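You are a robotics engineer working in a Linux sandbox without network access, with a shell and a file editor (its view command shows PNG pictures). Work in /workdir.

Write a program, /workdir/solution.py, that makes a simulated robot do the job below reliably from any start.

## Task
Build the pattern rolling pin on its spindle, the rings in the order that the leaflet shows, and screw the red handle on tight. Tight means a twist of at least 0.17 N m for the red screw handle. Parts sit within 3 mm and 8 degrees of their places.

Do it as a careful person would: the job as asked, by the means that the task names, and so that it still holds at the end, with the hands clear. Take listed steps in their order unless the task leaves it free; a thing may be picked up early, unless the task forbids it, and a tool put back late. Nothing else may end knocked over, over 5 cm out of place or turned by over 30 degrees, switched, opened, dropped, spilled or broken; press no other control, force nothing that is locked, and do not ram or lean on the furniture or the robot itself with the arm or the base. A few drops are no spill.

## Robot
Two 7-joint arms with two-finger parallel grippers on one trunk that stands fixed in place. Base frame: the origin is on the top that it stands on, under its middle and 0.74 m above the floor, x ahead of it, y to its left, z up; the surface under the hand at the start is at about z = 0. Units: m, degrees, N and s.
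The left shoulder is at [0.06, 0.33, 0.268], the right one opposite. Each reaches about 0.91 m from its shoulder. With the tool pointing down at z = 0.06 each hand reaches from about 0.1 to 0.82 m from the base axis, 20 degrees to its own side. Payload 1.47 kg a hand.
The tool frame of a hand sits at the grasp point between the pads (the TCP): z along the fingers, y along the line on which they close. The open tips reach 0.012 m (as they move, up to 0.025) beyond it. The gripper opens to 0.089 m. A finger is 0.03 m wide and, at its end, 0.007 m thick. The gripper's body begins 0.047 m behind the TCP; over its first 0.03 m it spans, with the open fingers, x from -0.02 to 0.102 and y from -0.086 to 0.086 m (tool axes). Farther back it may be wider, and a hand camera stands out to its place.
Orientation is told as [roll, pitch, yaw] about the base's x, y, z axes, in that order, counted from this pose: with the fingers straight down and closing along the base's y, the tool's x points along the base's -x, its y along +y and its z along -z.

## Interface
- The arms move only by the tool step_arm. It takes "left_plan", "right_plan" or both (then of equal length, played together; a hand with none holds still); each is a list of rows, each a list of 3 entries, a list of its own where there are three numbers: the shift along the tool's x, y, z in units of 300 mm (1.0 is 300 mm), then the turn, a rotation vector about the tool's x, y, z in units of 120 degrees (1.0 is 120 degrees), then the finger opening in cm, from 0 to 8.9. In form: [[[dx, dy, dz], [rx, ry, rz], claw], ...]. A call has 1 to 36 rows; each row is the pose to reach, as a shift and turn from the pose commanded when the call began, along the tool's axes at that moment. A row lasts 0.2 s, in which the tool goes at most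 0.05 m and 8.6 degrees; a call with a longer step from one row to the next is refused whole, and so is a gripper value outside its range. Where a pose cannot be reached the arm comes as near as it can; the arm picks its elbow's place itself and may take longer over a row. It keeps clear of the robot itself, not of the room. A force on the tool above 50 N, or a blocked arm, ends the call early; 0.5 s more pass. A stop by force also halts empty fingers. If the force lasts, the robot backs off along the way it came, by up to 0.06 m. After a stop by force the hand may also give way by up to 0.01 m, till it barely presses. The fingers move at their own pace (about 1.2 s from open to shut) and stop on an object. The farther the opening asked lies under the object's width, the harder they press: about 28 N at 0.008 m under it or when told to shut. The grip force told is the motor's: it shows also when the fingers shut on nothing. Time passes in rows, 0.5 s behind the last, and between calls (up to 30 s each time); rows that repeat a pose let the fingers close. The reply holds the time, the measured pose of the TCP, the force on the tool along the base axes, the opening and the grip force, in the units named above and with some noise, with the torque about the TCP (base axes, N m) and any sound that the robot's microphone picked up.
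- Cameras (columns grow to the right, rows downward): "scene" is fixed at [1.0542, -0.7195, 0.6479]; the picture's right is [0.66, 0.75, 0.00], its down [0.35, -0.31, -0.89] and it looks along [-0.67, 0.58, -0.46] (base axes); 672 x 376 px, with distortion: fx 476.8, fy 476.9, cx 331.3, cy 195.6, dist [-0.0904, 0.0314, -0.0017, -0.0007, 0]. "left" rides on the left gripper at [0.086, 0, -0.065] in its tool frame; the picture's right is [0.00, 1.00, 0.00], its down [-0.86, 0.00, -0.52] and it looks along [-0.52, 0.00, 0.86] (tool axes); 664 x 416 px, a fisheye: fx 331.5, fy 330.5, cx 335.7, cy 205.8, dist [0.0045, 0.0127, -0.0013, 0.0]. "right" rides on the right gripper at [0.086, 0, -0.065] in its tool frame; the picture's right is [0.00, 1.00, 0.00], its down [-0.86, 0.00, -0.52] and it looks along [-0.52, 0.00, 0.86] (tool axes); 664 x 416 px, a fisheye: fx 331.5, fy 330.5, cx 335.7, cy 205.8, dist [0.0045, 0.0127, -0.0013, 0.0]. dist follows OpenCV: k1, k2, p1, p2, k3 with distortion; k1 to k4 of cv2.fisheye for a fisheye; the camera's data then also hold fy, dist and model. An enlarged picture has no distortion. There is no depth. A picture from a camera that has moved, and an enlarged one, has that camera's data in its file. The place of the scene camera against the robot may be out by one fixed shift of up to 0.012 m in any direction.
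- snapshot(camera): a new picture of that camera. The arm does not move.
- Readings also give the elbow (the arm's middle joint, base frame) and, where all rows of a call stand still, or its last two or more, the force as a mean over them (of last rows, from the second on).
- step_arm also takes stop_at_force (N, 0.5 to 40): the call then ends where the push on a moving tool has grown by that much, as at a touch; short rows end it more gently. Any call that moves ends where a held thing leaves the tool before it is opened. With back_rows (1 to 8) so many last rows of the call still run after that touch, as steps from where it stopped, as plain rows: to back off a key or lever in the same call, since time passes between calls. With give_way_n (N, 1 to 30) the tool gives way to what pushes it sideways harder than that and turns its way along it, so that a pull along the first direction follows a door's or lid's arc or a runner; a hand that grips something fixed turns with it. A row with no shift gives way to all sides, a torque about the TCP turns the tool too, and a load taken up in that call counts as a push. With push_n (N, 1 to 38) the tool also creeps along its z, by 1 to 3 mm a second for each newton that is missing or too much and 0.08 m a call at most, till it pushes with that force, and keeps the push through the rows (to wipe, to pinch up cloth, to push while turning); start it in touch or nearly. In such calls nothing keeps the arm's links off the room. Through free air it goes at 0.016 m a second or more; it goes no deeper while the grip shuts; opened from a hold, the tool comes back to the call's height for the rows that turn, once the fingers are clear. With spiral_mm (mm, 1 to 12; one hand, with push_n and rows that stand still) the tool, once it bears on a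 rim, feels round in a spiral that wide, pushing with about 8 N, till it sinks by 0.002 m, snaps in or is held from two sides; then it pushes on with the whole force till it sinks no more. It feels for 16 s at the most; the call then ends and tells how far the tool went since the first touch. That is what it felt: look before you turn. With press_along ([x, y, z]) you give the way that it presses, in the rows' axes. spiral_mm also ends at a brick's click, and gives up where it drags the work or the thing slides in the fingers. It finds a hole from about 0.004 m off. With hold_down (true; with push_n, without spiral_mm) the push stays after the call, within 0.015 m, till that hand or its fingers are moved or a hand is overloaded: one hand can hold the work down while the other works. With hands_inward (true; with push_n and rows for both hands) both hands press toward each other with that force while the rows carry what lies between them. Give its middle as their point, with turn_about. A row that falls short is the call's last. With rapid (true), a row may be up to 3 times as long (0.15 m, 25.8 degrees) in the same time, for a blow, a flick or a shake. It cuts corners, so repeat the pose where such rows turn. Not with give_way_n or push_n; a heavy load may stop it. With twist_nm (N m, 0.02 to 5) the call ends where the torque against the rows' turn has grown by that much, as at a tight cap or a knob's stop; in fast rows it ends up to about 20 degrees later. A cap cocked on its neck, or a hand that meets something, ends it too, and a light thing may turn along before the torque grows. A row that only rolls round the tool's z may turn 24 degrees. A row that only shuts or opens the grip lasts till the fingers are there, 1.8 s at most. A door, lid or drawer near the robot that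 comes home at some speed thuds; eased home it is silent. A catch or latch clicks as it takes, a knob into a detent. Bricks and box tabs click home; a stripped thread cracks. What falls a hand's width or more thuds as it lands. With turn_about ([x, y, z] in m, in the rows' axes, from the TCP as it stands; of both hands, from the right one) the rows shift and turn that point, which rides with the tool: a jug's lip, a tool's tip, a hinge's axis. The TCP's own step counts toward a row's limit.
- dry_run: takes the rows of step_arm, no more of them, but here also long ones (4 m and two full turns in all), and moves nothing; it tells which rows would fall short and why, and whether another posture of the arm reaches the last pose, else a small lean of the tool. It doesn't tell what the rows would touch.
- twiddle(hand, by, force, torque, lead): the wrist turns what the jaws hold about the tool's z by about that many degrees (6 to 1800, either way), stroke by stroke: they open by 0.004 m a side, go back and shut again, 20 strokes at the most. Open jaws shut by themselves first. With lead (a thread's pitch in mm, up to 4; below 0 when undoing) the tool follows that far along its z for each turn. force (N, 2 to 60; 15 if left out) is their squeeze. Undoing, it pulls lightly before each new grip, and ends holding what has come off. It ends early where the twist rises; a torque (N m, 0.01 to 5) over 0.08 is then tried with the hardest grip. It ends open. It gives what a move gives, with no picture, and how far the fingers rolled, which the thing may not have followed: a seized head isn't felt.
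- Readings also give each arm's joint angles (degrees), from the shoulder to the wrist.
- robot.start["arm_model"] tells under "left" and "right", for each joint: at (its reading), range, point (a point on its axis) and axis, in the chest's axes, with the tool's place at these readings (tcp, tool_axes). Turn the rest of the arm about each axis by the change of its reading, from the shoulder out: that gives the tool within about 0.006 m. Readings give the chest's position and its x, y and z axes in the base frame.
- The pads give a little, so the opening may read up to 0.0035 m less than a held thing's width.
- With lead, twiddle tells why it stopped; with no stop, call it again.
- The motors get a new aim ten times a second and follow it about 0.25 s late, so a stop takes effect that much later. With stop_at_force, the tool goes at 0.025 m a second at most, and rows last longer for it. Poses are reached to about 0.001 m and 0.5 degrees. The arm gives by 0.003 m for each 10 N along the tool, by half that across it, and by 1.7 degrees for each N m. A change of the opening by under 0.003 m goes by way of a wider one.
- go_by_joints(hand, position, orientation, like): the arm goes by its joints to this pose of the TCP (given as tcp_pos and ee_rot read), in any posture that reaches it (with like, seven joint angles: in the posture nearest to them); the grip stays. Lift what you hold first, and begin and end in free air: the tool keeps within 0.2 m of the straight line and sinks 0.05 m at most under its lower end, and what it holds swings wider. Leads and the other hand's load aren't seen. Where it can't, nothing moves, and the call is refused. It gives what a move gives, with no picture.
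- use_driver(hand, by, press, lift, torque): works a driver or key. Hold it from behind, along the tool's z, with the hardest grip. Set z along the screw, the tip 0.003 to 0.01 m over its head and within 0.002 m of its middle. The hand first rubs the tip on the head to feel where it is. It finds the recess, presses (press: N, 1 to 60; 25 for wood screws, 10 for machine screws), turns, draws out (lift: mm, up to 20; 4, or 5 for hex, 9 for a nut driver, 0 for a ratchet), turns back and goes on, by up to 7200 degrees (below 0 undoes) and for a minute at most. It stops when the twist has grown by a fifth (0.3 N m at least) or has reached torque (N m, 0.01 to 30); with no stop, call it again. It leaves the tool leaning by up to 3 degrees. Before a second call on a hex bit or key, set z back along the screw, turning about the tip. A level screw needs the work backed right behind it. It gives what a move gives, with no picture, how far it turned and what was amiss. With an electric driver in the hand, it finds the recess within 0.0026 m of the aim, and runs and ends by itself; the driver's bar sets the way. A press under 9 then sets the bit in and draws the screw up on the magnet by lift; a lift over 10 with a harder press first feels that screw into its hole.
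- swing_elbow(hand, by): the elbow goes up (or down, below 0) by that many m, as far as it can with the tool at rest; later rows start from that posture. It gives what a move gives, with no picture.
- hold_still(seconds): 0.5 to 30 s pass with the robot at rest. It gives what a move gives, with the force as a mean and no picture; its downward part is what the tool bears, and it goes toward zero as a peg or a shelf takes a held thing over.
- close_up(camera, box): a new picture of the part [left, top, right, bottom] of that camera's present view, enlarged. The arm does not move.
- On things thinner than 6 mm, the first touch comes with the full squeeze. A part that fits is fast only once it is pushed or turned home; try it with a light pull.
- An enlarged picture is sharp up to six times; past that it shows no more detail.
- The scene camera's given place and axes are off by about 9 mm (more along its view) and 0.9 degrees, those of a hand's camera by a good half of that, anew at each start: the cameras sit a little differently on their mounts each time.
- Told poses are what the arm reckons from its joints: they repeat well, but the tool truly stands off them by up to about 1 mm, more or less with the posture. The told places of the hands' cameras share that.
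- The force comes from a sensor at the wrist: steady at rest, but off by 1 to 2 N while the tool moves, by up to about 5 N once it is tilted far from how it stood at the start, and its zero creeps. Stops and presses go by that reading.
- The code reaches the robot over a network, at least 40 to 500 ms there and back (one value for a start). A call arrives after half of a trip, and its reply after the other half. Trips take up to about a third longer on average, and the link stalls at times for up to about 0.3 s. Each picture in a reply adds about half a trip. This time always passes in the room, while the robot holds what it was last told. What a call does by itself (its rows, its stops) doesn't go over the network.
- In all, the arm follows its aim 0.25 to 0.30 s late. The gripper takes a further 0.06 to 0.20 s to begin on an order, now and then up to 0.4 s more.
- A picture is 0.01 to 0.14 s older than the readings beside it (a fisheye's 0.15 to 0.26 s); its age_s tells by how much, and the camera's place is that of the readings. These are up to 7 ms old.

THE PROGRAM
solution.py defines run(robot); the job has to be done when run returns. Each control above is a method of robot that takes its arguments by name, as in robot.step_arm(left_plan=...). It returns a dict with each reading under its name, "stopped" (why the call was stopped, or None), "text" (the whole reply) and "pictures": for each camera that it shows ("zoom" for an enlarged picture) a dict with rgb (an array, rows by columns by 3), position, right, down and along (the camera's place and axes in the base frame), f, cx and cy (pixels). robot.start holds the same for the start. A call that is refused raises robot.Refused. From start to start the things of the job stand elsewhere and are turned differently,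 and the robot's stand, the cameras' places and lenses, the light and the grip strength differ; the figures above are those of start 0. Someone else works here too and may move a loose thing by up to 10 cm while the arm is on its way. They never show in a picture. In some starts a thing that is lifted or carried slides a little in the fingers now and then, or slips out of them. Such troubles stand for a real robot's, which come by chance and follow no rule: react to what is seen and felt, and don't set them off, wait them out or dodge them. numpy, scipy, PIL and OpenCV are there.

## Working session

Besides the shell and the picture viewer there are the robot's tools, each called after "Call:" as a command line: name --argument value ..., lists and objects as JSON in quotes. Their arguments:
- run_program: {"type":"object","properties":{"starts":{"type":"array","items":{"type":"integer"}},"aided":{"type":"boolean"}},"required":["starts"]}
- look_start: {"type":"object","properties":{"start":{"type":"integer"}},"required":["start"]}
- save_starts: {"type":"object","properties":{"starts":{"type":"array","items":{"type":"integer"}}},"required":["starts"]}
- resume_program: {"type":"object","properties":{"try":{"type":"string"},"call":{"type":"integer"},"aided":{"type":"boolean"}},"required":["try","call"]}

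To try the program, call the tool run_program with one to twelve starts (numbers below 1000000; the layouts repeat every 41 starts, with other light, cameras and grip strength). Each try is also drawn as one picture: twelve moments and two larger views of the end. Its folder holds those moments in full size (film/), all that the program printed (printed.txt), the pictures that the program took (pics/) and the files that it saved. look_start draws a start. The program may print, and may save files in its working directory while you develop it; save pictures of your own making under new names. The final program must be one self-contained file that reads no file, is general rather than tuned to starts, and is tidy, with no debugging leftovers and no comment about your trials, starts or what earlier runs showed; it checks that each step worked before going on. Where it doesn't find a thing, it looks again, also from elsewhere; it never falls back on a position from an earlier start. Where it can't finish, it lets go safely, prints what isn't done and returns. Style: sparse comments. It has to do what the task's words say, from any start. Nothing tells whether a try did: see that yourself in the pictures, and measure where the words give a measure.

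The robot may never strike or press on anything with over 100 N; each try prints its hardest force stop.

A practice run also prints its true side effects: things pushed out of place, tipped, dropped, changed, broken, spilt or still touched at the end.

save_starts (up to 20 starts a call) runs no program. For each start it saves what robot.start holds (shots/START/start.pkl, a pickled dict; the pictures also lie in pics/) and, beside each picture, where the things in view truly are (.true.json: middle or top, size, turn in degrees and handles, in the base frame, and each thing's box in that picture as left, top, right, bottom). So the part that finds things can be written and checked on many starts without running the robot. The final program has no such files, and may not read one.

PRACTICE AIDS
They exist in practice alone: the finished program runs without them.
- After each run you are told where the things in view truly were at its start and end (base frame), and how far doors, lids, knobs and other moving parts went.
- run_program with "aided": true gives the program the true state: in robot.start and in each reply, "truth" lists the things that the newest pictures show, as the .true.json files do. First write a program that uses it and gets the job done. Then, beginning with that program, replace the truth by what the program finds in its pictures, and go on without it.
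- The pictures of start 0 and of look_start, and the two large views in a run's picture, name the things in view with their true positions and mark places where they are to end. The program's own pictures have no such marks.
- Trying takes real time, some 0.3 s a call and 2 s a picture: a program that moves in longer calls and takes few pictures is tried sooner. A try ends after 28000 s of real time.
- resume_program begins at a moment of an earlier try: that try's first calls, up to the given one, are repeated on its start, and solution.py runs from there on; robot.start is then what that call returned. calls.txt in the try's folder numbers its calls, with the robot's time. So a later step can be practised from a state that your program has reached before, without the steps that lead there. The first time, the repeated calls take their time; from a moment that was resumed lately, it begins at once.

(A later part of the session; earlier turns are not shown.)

```bash
cd /workdir && cat src/j_build.py
```

```text
# ---------------------------------------------------------------- the job

def grips_for(part, tilts=(0.0,), shifts=(0.0,), step=10, crosswise=False):
    """Grips (yaw, tilt, shift) on a part; one that lies is taken by its narrow way, unless crosswise."""
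    step = 180 if part.lying else 90 if part.kind == "handle" else step
    yaws = part.yaw + (part.on_edge != crosswise) * np.pi / 2 + steps(0, 360 - step, step)
    return [(yaw, tilt, shift) for tilt in tilts for shift in shifts for yaw in yaws]


def righting_grips(part):
    """Grips on a fallen handle that lean so far that it can be set down a quarter turn nearer to upright."""
    ahead, back, shift = (52, -33, 0.008) if part.lying else (60, -40, 0)
    return [(part.yaw, np.radians(ahead), shift), (part.yaw + np.pi, np.radians(back), -shift)]


class Job(Lookout):
    def grasp(self, hand, part, plan):
        _, posture, (grip, width) = plan
        hand.failed_grips.append((part.xy, grip[1]))
        self.send(hand, posture)
        hand.move(opening=max(width, 0.06))
        self.focus, aim, yaw = part.xy, part.xy, part.yaw
        if part not in self.observe(hand)[1] and (part not in self.room.parts or not hand.blind_to(part, hand.p, hand.R)):
            self.forget(part)
            if self.sought:
                self.observe(hand)
            if part.on_edge and not any(p.kind == part.kind and norm(p.xy - aim) < 0.05 for p in self.room.parts):
                self.doubted.append(part)
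            hand.shunned.append(hand.q)
            raise Trouble("it is no longer where it was")
        if part.kind == "handle" or part.on_edge:
            grip = (grip[0] + part.yaw - yaw, *grip[1:])
        if hand.room_for(part, grip, width) < -0.001 or norm(part.xy - aim) > 0.012:
            raise Trouble("there is no room for the fingers")
        p, R = grip_pose(part, *grip)
        hand.move(p + HOVER * UP, R, width)
        hand.move(p, pace=0.01, stop_at_force=6)
        self.forget(part)
        if hand.p[2] > p[2] + 0.003:
            raise Trouble("the fingers met something")
        self.shut(hand, part)
        hand.failed_grips.pop()
        hand.move(hand.aim_p + HOVER * UP)

    @staticmethod
    def shut(hand, part):
        span = part.span(hand.yaw)
        hand.move(opening=span - 0.012, rest=1)
        if not -0.005 < hand.width - span < 0.004 + 0.004 * part.lying:
            raise Trouble("the fingers did not get it")
        if part.on_edge and part.axes[:, 2] @ hand.R[:, 2] > 0:  # either face may go down
            part.yaw += np.pi
        hand.hold = Hold(part.kind, (part.middle, part.axes), (hand.p, hand.R))

    def forget(self, part):
        self.room.parts = [p for p in self.room.parts if p is not part]

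    def let_go(self, hand):
        hand.hold = None
        hand.move(opening=hand.width + 0.018, rest=1)

    def withdraw(self, hand):
        """Raises a hand clear of the table and the spindle."""
        spindle = self.room.spindle
        on_spindle = spindle and norm(hand.p[:2] - spindle.xy) < 0.03
        z = max(TIP_Z, spindle.level) + (0.09 if hand.hold else 0.05) if on_spindle else 0.085
        if hand.p[2] < z - 0.005:
            hand.move(at(hand.aim_p, z))

    def bare_spots(self, hand):
        room, spots = self.room, []
        bare = GROUND[ndimage.binary_erosion(ndimage.binary_closing(self.table, iterations=4), iterations=7)][::3]
        free = np.minimum(room.gap(bare + 0.005 * UP), 0.08)
        cost = norm(bare - at(room.spindle.xy, 0)) + 0.5 * norm(bare - at(hand.p, 0)) - 8 * free
        for spot in bare[free > 0.04][cost[free > 0.04].argsort()]:
            if len(spots) < 40 and all(norm(spot - other) > 0.05 for other in spots):
                spots.append(spot)
        return spots

    def plan_set_down(self, hand):
        """The (cost, posture above it, part) for a spot where the builder can take it up again; upright, if the grip allows."""
        hold, spots = hand.hold, self.bare_spots(hand)
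        for pitch in (0.0, np.pi / 2 if hold.kind == "handle" else TOPPLING):
            for spot in spots:
                parts = [Part(hold.kind, spot, yaw, pitch) for yaw in steps(0, 340, 20)]
                options = [(0, descent(*hold.tool_pose(part.middle, part.axes)), part) for part in parts]
                options = [option for option in options if option[1][0][1][2, 2] < -0.4]
                fallen = pitch == np.pi / 2
                if fallen:
                    options = [option for option in options if self.builder.plan_grip(option[2], righting_grips(option[2]))]
                found = hand.choose(options, 18, width=hand.width + 0.018, skip=(hand.other,))
                upright = found and Part(hold.kind, spot, found[2].yaw)
                if found and (fallen or self.builder.plan_grip(upright, grips_for(upright, step=45))):
                    return found
        raise Trouble("there is no free spot for it")

    def set_down(self, hand):
        _, posture, part = self.plan_set_down(hand)
        self.send(hand, posture)
        self.focus = part.xy
        hand.move(hand.aim_p - (HOVER + 0.006) * UP, pace=0.01, stop_at_force=4)
        self.let_go(hand)
        if part.on_edge:
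            hand.move(hand.aim_p - 0.035 * hand.R[:, 2], pace=0.008)
            part = Part(part.kind, part.middle - 0.5 * part.radius * heading(part.yaw))
        self.room.parts.append(part)
        hand.move(hand.aim_p + HOVER * UP)

    def find_hole(self, part):
        """Looks at an end of the lying handle; gives the part with its axis pointing away from the threaded end."""
        options = []
        for swerve in steps(-40, 40, 20):
            for yaw in part.yaw + swerve + steps(0, 180, 180):
                options += [(abs(swerve) + abs(tilt) + 4 * z, [(at(part.middle - 0.7 * z * heading(yaw), z), tool_axes(yaw, tilt))], None)
                            for tilt in steps(-20, 20, 20) for z in (0.09, 0.14, 0.2)]
        options = [option for option in options if not self.builder.blind_to(part, *option[1][0])]
        hand = next((h for h in (self.builder, self.builder.other) if h.choose(options, 1, skip=(h.other,))), self.builder)
        self.go_to_best(hand, options)
        hand.move(opening=WIDE)
        part = next((p for p in self.observe(hand)[1] if p.lying), None)
        if part is None:
            self.room.parts = [p for p in self.room.parts if not p.lying]
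            raise Trouble("it does not lie where it seemed to")
        view = hand.close_up(part.middle + circle(0.05, 8)[0])
        side = np.sign((view.eye - part.middle) @ part.axes[:, 2])
        part.yaw += np.pi * (end_is_holed(view, part, side) == (side > 0))
        return part

    def shift(self, part):
        """Moves a part to a better spot, or rights it, with whichever hand and lean can get at it."""
        stages = [(grips_for(part, steps(0, 30, 15)), 0.009), (grips_for(part, np.radians([-20, -10, 40, 50])), 0.009),
                  (grips_for(part, steps(-30, 50, 10), (-0.007, 0, 0.007), 5), 0.005)]
        if part.pitch and not part.on_edge:
            stages.insert(0, (righting_grips(part), 0.009))
        if part.lying:
            stages.append((grips_for(part, steps(-30, 50, 10), spread(0.012, 0.006), crosswise=True), 0.006))
        for grips, play in stages:
            plans = [(hand.plan_grip(part, grips, play), hand) for hand in self.hands]
            plans = [(plan[0] + (hand is not self.builder), hand, plan) for plan, hand in plans if plan]
            if plans:
                _, hand, plan = min(plans, key=first)
                self.grasp(hand, part, plan)
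                self.set_down(hand)
                return True
        return False

    def make_room(self, order):
        """Moves the parts that the growing stack would shut in before their turn comes."""
        spindle = self.room.spindle
        levels = dict(zip(order, FOOT_Z + np.cumsum([0] + [SIZES[kind][1] for kind in order])))
        for part in [p for p in self.room.parts if norm(p.xy - spindle.xy) < 0.15]:
            spindle.level = levels[part.kind]
            shut_in = not self.builder.plan_grip(part, grips_for(part))
            spindle.level = FOOT_Z
            try:
                if shut_in and part in self.room.parts:
                    self.free_hands()
                    self.shift(part)
            except Trouble as trouble:
                print(f"Making room: {trouble}.")

    def pick(self, kind):
        """Gets a part of that kind into the builder's hand, with the fingers straight down."""
        room, hand = self.room, self.builder
        for _ in range(6):
            parts = self.find(kind)
            plans = [(hand.plan_grip(part, grips_for(part)), part) for part in parts if part.pitch == 0]
            plans = [(plan[0], part, plan) for plan, part in plans if plan]
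            if plans:
                return self.grasp(hand, *min(plans, key=first)[1:])
            parts = [self.find_hole(part) if part.lying and not part.on_edge else part for part in parts]
            neighbours = [p for p in room.parts if p.kind != kind and norm(p.xy - parts[0].xy) < 0.11]
            if not any(map(self.shift, parts + sorted(neighbours, key=lambda p: norm(p.xy - parts[0].xy)))):
                self.doubted += parts
        raise Trouble("it cannot be brought to a place where it can be taken")

    def on_axis(self, bottom, yaw, offset=(0, 0)):
        """The tool's pose that has the held part in line with the spindle, with its lower face at a height."""
        hold = self.builder.hold
        return hold.tool_pose(at(self.room.spindle.xy + offset, bottom + SIZES[hold.kind][1] / 2), turn("z", yaw))

    def bottom(self):
        hand = self.builder
        return hand.hold.part_pose(hand.p, hand.R)[0][2] - SIZES[hand.hold.kind][1] / 2

    def check_hold(self):
        hand = self.builder
        kind, (middle, axes) = hand.hold.kind, hand.hold.part_pose(hand.p, hand.R)
        view = hand.close_up(middle + grid(*[[-0.032, 0.032]] * 3).reshape(-1, 3))
        pose = measure_held(view, kind, middle, axes, hand.R[:, 1])
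        if pose is None:
            raise Trouble("it does not sit in the fingers as it should")
        hand.hold = Hold(kind, pose, (hand.p, hand.R))
        if hand.hold.axes[2, 2] > -np.cos(0.3):
            raise Trouble("it has tipped in the fingers")

    def offer(self):
        """Brings the held part over the tip, its hole in line with the shaft; gives its yaw."""
        spindle = self.room.spindle
        options = [(0, [self.on_axis(z, yaw) for z in (0.262, 0.215, max(spindle.level, 0.17))], yaw)
                   for yaw in spindle.yaw + steps(0, 270, 90)]
        self.focus = spindle.xy
        return self.go_to_best(self.builder, options, width=self.builder.width + 0.018, touch=(spindle,))

    def lower_on_tip(self, yaw, depth, force):
        """Lowers the held part until it touches or is at a depth; where it meets the tip, it tries beside that."""
        hand = self.builder
        for offset in [(0, 0), *circle(0.0015, 5)[0][:, :2], *circle(0.003, 7)[0][:, :2]]:
            self.check_hold()
            hand.move(*self.on_axis(TIP_Z + 0.006, yaw, offset))
            for push, pace in ((force, 0.008), (1.7 * force, 0.002)):
                hand.move(*self.on_axis(depth(), yaw, offset), pace=pace, stop_at_force=push)
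                if self.bottom() < TIP_Z - 0.005:
                    return
            hand.move(*self.on_axis(TIP_Z + 0.015, yaw, offset))
        raise Trouble("its hole does not find the tip")

    def thread(self):
        hand, spindle = self.builder, self.room.spindle

        def depth():
            below_tcp = hand.p[2] - self.bottom()
            return max(spindle.level - 0.003, TIP_Z + 0.004 - PALM - below_tcp)

        yaw = self.offer()
        self.lower_on_tip(yaw, depth, 6)
        for twist in np.radians([0, 7, -7, 14, -14, 25, -25, 38, -38]):
            if self.bottom() < max(spindle.level + 0.0035, depth() + 0.004):
                self.let_go(hand)
                return self.withdraw(hand)
            hand.move(*self.on_axis(SHOULDER_Z + 0.004, yaw + twist))
            hand.move(*self.on_axis(depth(), yaw + twist), pace=0.008, stop_at_force=6)
        raise Trouble("it does not go on to the square shaft")

    def look_at_stack(self, kind, seat):
        """The part of that kind on top of the stack, or None if three looks do not show it; and the view of it."""
        hand, spindle = self.builder, self.room.spindle
        shaft = np.concatenate([at(spindle.xy, z) + circle(0.04, 8)[0] for z in (seat, TIP_Z + SIZES[kind][1])])
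        spans = [(seat - 0.002, seat + 0.002), (seat, TIP_Z)][kind == "handle":]
        for again in range(3):
            if again or norm(hand.p[:2] - spindle.xy) > 0.02:
                self.go_to_best(hand, [(0, [(at(spindle.xy, 0.33), tool_axes(hand.yaw + yaw))], None) for yaw in steps(50, 310, 20)])
            view = hand.close_up(shaft)
            part = next(filter(None, (measure_on_spindle(view, kind, spindle, *span) for span in spans)), None)
            if part:
                break
        return part, view

    def take_on_spindle(self, part):
        hand = self.builder
        p, R = grip_pose(part, part.yaw + (np.pi / 2) * round(wrap(hand.yaw - part.yaw) / (np.pi / 2)), 0.0, 0.0)
        hand.move(at(p, hand.aim_p[2]), R, 2 * part.radius + 0.018)
        if p[2] < TIP_Z + 0.004 - PALM or not hand.move(p, pace=0.01, stop_at_force=6):
            raise Trouble("it is caught on the spindle, out of the fingers' reach")
        self.shut(hand, part)

    def fit(self, kind):
        """Gets a ring, a spacer or the disc down on to the stack."""
        hand, spindle, offered, threaded = self.builder, self.room.spindle, False, False
        for attempt in range(14):
            if attempt == 4:
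                self.sought = kind
            try:
                self.free_hands()
                part, view = self.look_at_stack(kind, spindle.level) if offered else (None, None)
                if part and part.floor < spindle.level + 0.004:
                    self.survey.add(hand.camera, view, spindle, view.onto(part.middle, spindle.level + part.height / 2))
                    self.survey.adjust()
                    spindle.level += part.height
                    return
                if part:
                    self.take_on_spindle(part)
                    threaded = False
                    self.withdraw(hand)
                elif threaded:
                    raise Trouble("it cannot be made out on the stack")
                else:
                    offered = False
                    self.pick(kind)
                    offered = True
                self.thread()
                threaded = True
            except Trouble as trouble:
                print(f"The {kind} part: {trouble}.")
        raise Stuck(f"the {kind} part could not be fitted")

    def spin(self, by):
        """Turns the handle on its thread; gives the degrees that it went and whether the twist rose."""
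        hand = self.builder
        hand.hold = None
        reply = hand.call("twiddle", hand=hand.name, by=by, lead=np.sign(by) * THREAD_PITCH * 1000, force=20, torque=TIGHT)
        hand.opening = hand.width
        return abs(reply.get("fingers rolled", 0)), bool(reply["stopped"])

    def screw(self):
        """Screws the handle home; where it binds before that, it is turned back and started anew."""
        hand, turns = self.builder, (self.bottom() - SHOULDER_Z) / THREAD_PITCH
        for _ in range(3):
            rolled, risen = 0, False
            while not risen and rolled < 360 * (turns + 3):
                went, risen = self.spin(1080)
                rolled += max(went, 90)
            if not risen or rolled > 360 * (turns - 2.5):
                break
            self.spin(-min(rolled + 180, 1800))
        tight = risen and self.test_twist()
        self.let_go(hand)
        self.withdraw(hand)
        return tight

    def test_twist(self):
        """Whether the handle holds against a twist; the spindle is then eased back to the middle of its play."""
        hand = self.builder
        hand.move(at(self.room.spindle.xy, hand.p[2]), tool_axes(hand.yaw), rest=1)
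        idle = hand.torque[2]
        hand.move(opening=0.005, rest=1)
        for _ in range(14):
            if hand.torque[2] - idle > 0.8 * TIGHT:
                hand.move(R=hand.aim_R @ turn("z", -np.radians(4.5)))
                return True
            hand.move(R=hand.aim_R @ turn("z", np.radians(1)), rest=1)
        return False

    def fasten(self):
        """Screws the handle on; once it has been turned it is never pulled, as the spindle would come with it."""
        spindle, offered, tight = self.room.spindle, False, False
        stacked = spindle.level
        for _ in range(12):
            try:
                self.free_hands()
                part = self.look_at_stack("handle", SHOULDER_Z)[0] if offered else None
                if part and tight and part.floor < SHOULDER_Z + 0.003:
                    return
                if part:
                    self.take_on_spindle(part)
                else:
                    offered, spindle.level = False, stacked
                    self.pick("handle")
                    offered = True
                    self.lower_on_tip(self.offer(), lambda: SHOULDER_Z - 0.004, 4)
                spindle.level = TIP_Z + 0.047
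                tight = self.screw()
            except Trouble as trouble:
                print(f"The handle: {trouble}.")
        raise Stuck("the handle could not be screwed on tight")

    def free_hands(self):
        for hand in self.hands:
            if not hand.parked:
                if not hand.hold and hand.opening < hand.width + 0.002 and hand.width < 0.05:
                    self.focus = hand.p[:2]
                    self.let_go(hand)
                self.withdraw(hand)
            if hand.hold:
                self.set_down(hand)

    def stand_clear(self):
        """Leaves the hands empty and away from the work; what cannot be set down elsewhere is lowered where it is."""
        for _ in range(3):
            try:
                self.free_hands()
                if self.room.spindle:
                    self.builder.park(at(self.room.spindle.xy, 0) + np.linspace(0, 0.3, 7)[:, None] * UP, [self.room.spindle.xy])
                return
            except Trouble as trouble:
                print(f"Standing clear: {trouble}.")
        for hand in self.hands:
            with suppress(Trouble):
                if hand.hold:
                    hand.move(at(hand.p, 0), pace=0.02, stop_at_force=4)
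                    self.let_go(hand)
                    hand.move(hand.aim_p + HOVER * UP)

    def build(self):
        self.get_bearings()
        self.survey_spindle()
        if not self.search(lambda: not KIT - Counter(p.kind for p in self.room.parts), self.room.spindle.xy, 0.35):
            print("Some parts have not been seen yet.")
        order = self.read_order()
        print("The leaflet's order:", ", ".join(order))
        self.make_room(order)
        for kind in order:
            self.fasten() if kind == "handle" else self.fit(kind)
            self.needed[kind] -= 1
            self.sought, self.doubted, self.vain_searches = None, [], 0


def run(robot):
    job = Job(robot)
    try:
        job.build()
        print("The rolling pin is built and its handle is tight.")
    except Exception as reason:
        print(f"Not done: {reason}. Not fitted: {', '.join(job.needed.elements())}.")
    job.stand_clear()
```

```bash
cd /workdir && cat src/e_view.py src/f_scene.py
```

```text
# ---------------------------------------------------------------- pictures

def blur(image, sigma):
    return cv2.GaussianBlur(image.astype(np.float32), (0, 0), sigma)


def disc(radius):
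    return cv2.getStructuringElement(cv2.MORPH_ELLIPSE, (2 * radius + 1,) * 2)


def is_table(colours):
    r, g, b = np.moveaxis(colours, -1, 0)
    return (g - r > 0.11 * g + 2) & (b > r) & (b < 1.25 * g) & (g > 35)


class View:
    """A picture with its camera; the fix is the camera's shift and turn on its mount, in its own axes."""

    def __init__(self, picture, fix=np.zeros(6)):
        self.picture = picture
        axes = np.array([picture["right"], picture["down"], picture["along"]], float).T
        self.eye = np.array(picture["position"]) + axes @ fix[:3]
        self.axes = axes @ Rotation.from_rotvec(fix[3:]).as_matrix()
        self.size = np.array(picture["rgb"].shape[1::-1])

    @cached_property
    def rgb(self):
        """The picture with its colours scaled so that the table looks as usual."""
        rgb = self.picture["rgb"].astype(np.float32)
        table = rgb[::3, ::3][is_table(blur(rgb, 1.5)[::3, ::3])]
        return rgb * (TABLE_COLOUR / np.median(table, 0)) if len(table) > 1000 else rgb

    def project(self, P):
        """Pixels of points; far outside of the picture for those behind the camera or beyond its lens."""
        lens = self.picture
        x, y, z = np.moveaxis((P - self.eye) @ self.axes, -1, 0)
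        r = np.hypot(x, y) + 1e-12
        angle = np.arctan2(r, z)
        if lens.get("model") == "fisheye":
            scale = angle * np.polyval([*lens["dist"][::-1], 1], angle ** 2) / r
            x, y, limit = x * scale, y * scale, 1.05
        else:
            x, y, limit = x / np.maximum(z, 1e-6), y / np.maximum(z, 1e-6), 1.35
            if "dist" in lens:
                k1, k2, p1, p2, k3 = lens["dist"]
                r2, limit = x * x + y * y, 0.9
                gain = np.polyval([k3, k2, k1, 1], r2)
                x, y = x * gain + 2 * p1 * x * y + p2 * (r2 + 2 * x * x), y * gain + 2 * p2 * x * y + p1 * (r2 + 2 * y * y)
        pixels = np.stack([lens["f"] * x + lens["cx"], lens.get("fy", lens["f"]) * y + lens["cy"]], -1)
        return np.where((angle < limit)[..., None], pixels, -1e4)

    def shows(self, P, border=0):
        pixels = self.project(P)
        return ((pixels >= border) & (pixels <= self.size - 1 - border)).all(-1)

    def sample(self, P, image=None):
        """The image's values at points in the room; zero where the picture does not show them."""
        image = self.rgb if image is None else image
        pixels = self.project(P).astype(np.float32).reshape(-1, 2)
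        rows = np.pad(pixels, ((0, -len(pixels) % 1024), (0, 0))).reshape(-1, 1024, 2)
        values = cv2.remap(image, rows, None, cv2.INTER_LINEAR).reshape(-1, *image.shape[2:])
        return values[:len(pixels)].reshape(P.shape[:-1] + image.shape[2:])

    def onto(self, P, z):
        """Where the lines of sight through P meet the height z."""
        return self.eye + (P - self.eye) * ((z - self.eye[2]) / (P[..., 2] - self.eye[2]))[..., None]


def best_pose(score, middle, reach, step, rounds=4):
    """The pose that scores best: a search on a grid, then on ever finer ones."""
    middle, reach, step = (np.array(v, float) for v in (middle, reach, step))
    for _ in range(rounds):
        poses = middle + grid(*map(spread, reach, step)).reshape(-1, len(middle))
        scores = np.concatenate([score(poses[i:i + 2000]) for i in range(0, len(poses), 2000)])
        middle, reach, step = poses[scores.argmax()], np.where(reach > 0, step, 0), step / 3
    return middle, scores.max()


def placed(points, poses):
    """Points of a thing in the room, for each of its poses (x, y, yaw)."""
    poses = np.asarray(poses)
    return points @ np.swapaxes(turn("z", poses[..., 2]), -1, -2) + (poses * [1, 1, 0])[..., None, :]


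def circle(radius, count=32):
    """Points of an outline and their outward directions."""
    normals = heading(np.arange(count) * 2 * np.pi / count)
    return np.array([radius * normals, normals])


def oblong(half_x, half_y, share=0.75, count=8):
    normals = np.repeat(heading(steps(0, 270, 90)), count, 0)
    along = np.tile(np.linspace(-share, share, count), 4)[:, None] * np.cross(UP, normals)
    return np.array([(normals + along) * [half_x, half_y, 0], normals])


def handle_outline(normals):
    """The points of the handle's rounded square that face in the given directions."""
    return (SIZES["handle"][0] - 0.005) * np.sign(normals) + 0.005 * normals


class Edges:
    """Tells how well the outlines of things fall on a picture's edges, as probed across a gap."""

    def __init__(self, view, about, gap):
        pixel = norm(about - view.eye) / view.picture["f"]
        self.view, self.gap = view, max(gap, pixel)
        self.image = blur(np.log(view.rgb + 25), 0.7 * self.gap / pixel)

    def contrast(self, points, normals):
        inner, outer = (self.view.sample(points + s * self.gap * normals, self.image) for s in (-1, 1))
        return (np.tanh(norm(inner - outer) / 0.6) * (inner[..., 0] > 3) * (outer[..., 0] > 3)).mean(-1)

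    def prism(self, outline, height, middles, axes, silhouette=False):
        """The contrast along an outline on top of a prism, or along its foot where a side faces the camera."""
        points, normals = (v @ np.swapaxes(axes, -1, -2) for v in outline)
        points = points + middles[..., None, :]
        facing = silhouette & (((self.view.eye - points) * normals).sum(-1) > 0)
        return self.contrast(points + axes[..., None, :, 2] * height * (0.5 - facing[..., None]), normals)

    def flanks(self, middles, axes):
        """The contrast along the two long sides of the handle's silhouette."""
        radius, height = SIZES["handle"]
        sight = ((self.view.eye - middles)[..., None, :] @ axes) * [1, 1, 0]
        normals = unit(radius * unit(sight) + np.repeat([[1], [-1]], 9, 0) * np.cross(UP, sight))
        points = handle_outline(normals) + np.tile(np.linspace(-0.45, 0.45, 9), 2)[:, None] * height * UP
        return self.contrast(points @ np.swapaxes(axes, -1, -2) + middles[..., None, :], normals @ np.swapaxes(axes, -1, -2))

    def hole(self, kind, *pose):
        return self.prism(oblong(HOLE / 2, HOLE / 2), SIZES[kind][1], *pose)

    def rim(self, kind, *pose):
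        radius, height = SIZES[kind]
        if kind == "handle":
            ends = (self.prism(oblong(radius, radius, 0.55), height, *pose, silhouette) for silhouette in (False, True))
            return (sum(ends) + self.flanks(*pose)) / 3
        return self.prism(circle(CORE_RADIUS if kind in RINGS else radius), height, *pose, kind not in RINGS)

    def part(self, kind, *pose):
        return self.rim(kind, *pose) if kind == "handle" else (self.hole(kind, *pose) + self.rim(kind, *pose)) / 2


def upright(poses, z):
    """Middles and axes for poses (x, y, yaw) at a height."""
    return poses * [1, 1, 0] + z * UP, turn("z", poses[..., 2])


def shade(colour, light):
    """Two figures for the hue and one for the brightness against a light patch nearby."""
    r, g, b = np.moveaxis(np.log(colour + 1), -1, 0)
    return np.stack([r - g, b - g, g - np.log(light + 1)], -1)


def enlarge(robot, camera, view, points):
    """An enlarged picture of the part of a camera's view that holds the points."""
    pixels = np.clip(view.project(points), 0, view.size)
    half = np.maximum(np.ptp(pixels, axis=0) / 2, 30)
    middle = np.clip((pixels.min(0) + pixels.max(0)) / 2, half, view.size - half)
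    return robot.close_up(camera=camera, box=np.r_[middle - half, middle + half].tolist())["pictures"]["zoom"]


# ---------------------------------------------------------------- the leaflet, the wall and the spindle

def on_sheet(uv):
    """Leaflet points from their places to the right of its middle and up from its lower edge."""
    u, v = np.moveaxis(np.asarray(uv, float), -1, 0)
    return np.stack([u, v * np.cos(SHEET_LEAN), v * np.sin(SHEET_LEAN)], -1)


def find_leaflet(views, near=None):
    """Seeks a sheet of printed paper that stands on the table; gives its pose and a score."""
    layers = []
    for view in views:
        rgb = blur(view.rgb, 0.8)
        grey = rgb.mean(-1)
        bare = cv2.morphologyEx(rgb, cv2.MORPH_CLOSE, disc(4))
        paper = (np.ptp(bare / [1.05, 1, 0.93], axis=-1) < 0.16 * bare[..., 1]) & (bare[..., 1] > 140)
        ink = paper & (grey < 0.88 * bare.mean(-1))
        printed = paper * np.minimum(blur(ink, 12) / 0.04, 1)
        layers.append(blur(printed - is_table(rgb), 1.5))

    half = SHEET_WIDTH / 2

    def scorer(edge):
        across, up = np.linspace(edge - half, half - edge, 7), np.linspace(edge, SHEET_LENGTH - edge, 4)
        inner = on_sheet(grid(across, up).reshape(-1, 2))
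        outer = np.r_[np.c_[across, np.full(7, -edge), np.zeros(7)], on_sheet(grid([-half - edge, half + edge], up).reshape(-1, 2))]
        points, weights = np.r_[inner, outer], np.r_[np.full(len(inner), 1 / len(inner)), np.full(len(outer), -1 / len(outer))]
        return lambda poses: sum(view.sample(placed(points, poses), layer) @ weights for view, layer in zip(views, layers))

    if near is None:
        near = best_pose(scorer(0.03), (0.5, 0, 0), (0.5, 0.8, np.pi), (0.04, 0.04, 0.2), 1)[0]
    near = best_pose(scorer(0.015), near, (0.06, 0.06, 0.25), (0.012, 0.012, 0.05), 2)[0]
    return best_pose(scorer(0.005), near, (0.016, 0.016, 0.06), (0.004, 0.004, 0.015), 3)


PRINTED = {"green": (-0.17, -0.45, -1.12), "yellow": (0.3, -0.75, -0.88), "red": (0.68, -0.13, -1.48), "blue": (-0.14, 0.2, -1.33),
           "brown": (0.26, -0.17, -1.45), "disc": (0.22, -0.32, -0.68), "spacer": (0.02, -0.05, -0.32)}


def step_places():
    """Where the panels after the first draw the side of the part that they add."""
    panels = np.arange(1, sum(KIT.values()))
    return np.c_[0.0818 * (panels % 5 - 2), 0.229 - 0.088 * (panels // 5)]


def read_leaflet(view, leaflet):
    """The parts in the order of the leaflet's steps, or None if the picture leaves a doubt."""
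    def colours(places, poses, image=None):
        values = view.sample(placed(on_sheet(places).reshape(-1, 3), poses), image)
        return values.reshape(*np.shape(poses)[:-1], *places.shape[:-1], -1)

    band = step_places()[:, None] + grid(spread(0.012, 0.002), spread(0.002, 0.002)).reshape(-1, 2)
    pose = find_leaflet([view], leaflet)[0]
    dark = blur(view.rgb[..., 2], 1.5)
    pose = best_pose(lambda poses: -colours(band, poses, dark).mean((1, 2, 3)), pose, (0.018, 0.018, 0.06), (0.003, 0.003, 0.015), 2)[0]
    paper = np.median(colours(step_places()[:, None] + grid([-0.029, 0.029], spread(0.008, 0.004)).reshape(-1, 2), pose), 1)
    if paper.min() < 100:
        return None
    shades = shade(np.median(colours(band, pose), 1) / paper * 255, 255)
    kinds = list(PRINTED)
    misfit = norm((shades[:, None] - np.array(list(PRINTED.values()))) * [1, 1, 0.6])
    order = [kinds[i] for i in misfit.argmin(1)] + ["handle"]
    return order if Counter(order) == KIT and misfit.min(1).max() < 0.4 else None


GROUND = grid(np.arange(-0.2, 1.1, 0.01), np.arange(-0.9, 0.9, 0.01), [0.0])[:, :, 0]


def find_table(views):
    """The cells of the ground grid where the pictures show bare table."""
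    seen = np.any([is_table(view.sample(GROUND)) & (norm(GROUND - view.eye) < 3 * view.eye[2]) for view in views], axis=0)
    labels, _ = ndimage.label(ndimage.binary_opening(seen, np.ones((3, 3))))
    return (labels > 0) & (np.bincount(labels.ravel())[labels] > 100)


def find_wall(table, leaflet):
    """The wall rises from the table's edge behind the leaflet; all four edges tell how the table is turned."""
    normals = heading(leaflet[2] + steps(65, 115, 0.5) + steps(0, 270, 90)[:, None])
    rim = GROUND[table & ~ndimage.binary_erosion(table, iterations=4)]
    reach = normals @ rim.T
    edge = np.partition(reach, -5)[..., -5]
    best = np.exp(-np.abs(edge[..., None] - reach) / 0.015).sum((0, 2)).argmax()
    return normals[0, best], edge[0, best] + 0.003


def find_spindle(view):
    """Seeks a wooden plate with bare table all round it; gives its pose, or None."""
    r, g, b = np.moveaxis(blur(view.rgb, 1), -1, 0)
    wood = (r > 1.02 * g) & (g > 1.18 * b) & (r > 90)
    layer = blur(1.0 * wood - is_table(view.rgb), 1)
    inner = np.r_[oblong(0.052, 0.037, 1, 4)[0], circle(0.02, 6)[0]] + PLATE[2] * UP
    outer = oblong(0.07, 0.055, 1, 4)[0]

    def score(poses):
        return view.sample(placed(inner, poses), layer).mean(-1) - view.sample(placed(outer, poses), layer).mean(-1)

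    cells = GROUND[ndimage.uniform_filter(view.sample(GROUND, wood.astype(np.float32)), 7) > 0.7]
    cells = cells[norm(cells - view.eye) < 1.8 * view.eye[2]]
    if not len(cells):
        return None
    poses = (cells[:, None] + steps(0, 165, 15)[:, None] * UP).reshape(-1, 3)
    pose, fit = best_pose(score, poses[score(poses).argmax()], (0.01, 0.01, 0.2), (0.003, 0.003, 0.05), 2)
    return measure_spindle(view, pose) if fit > 1.3 else None


def measure_spindle(view, pose):
    def scorer(edges):
        return lambda poses: (edges.prism(oblong(*PLATE[:2], 0.9, 16), PLATE[2], *upright(poses, PLATE[2] / 2), True)
                              + 0.3 * edges.prism(oblong(*BLOCK[:2]), 0, *upright(poses, BLOCK[2])))

    rough, fine = (Edges(view, at(pose, 0), gap) for gap in (0.003, 0.0007))
    pose = best_pose(scorer(rough), pose, (0.014, 0.014, 0.12), (0.002, 0.002, 0.04), 2)[0]
    pose, score = best_pose(scorer(fine), pose, (0.002, 0.002, 0.03), (0.0007, 0.0007, 0.01), 3)
    return pose if score > 0.35 else None
```

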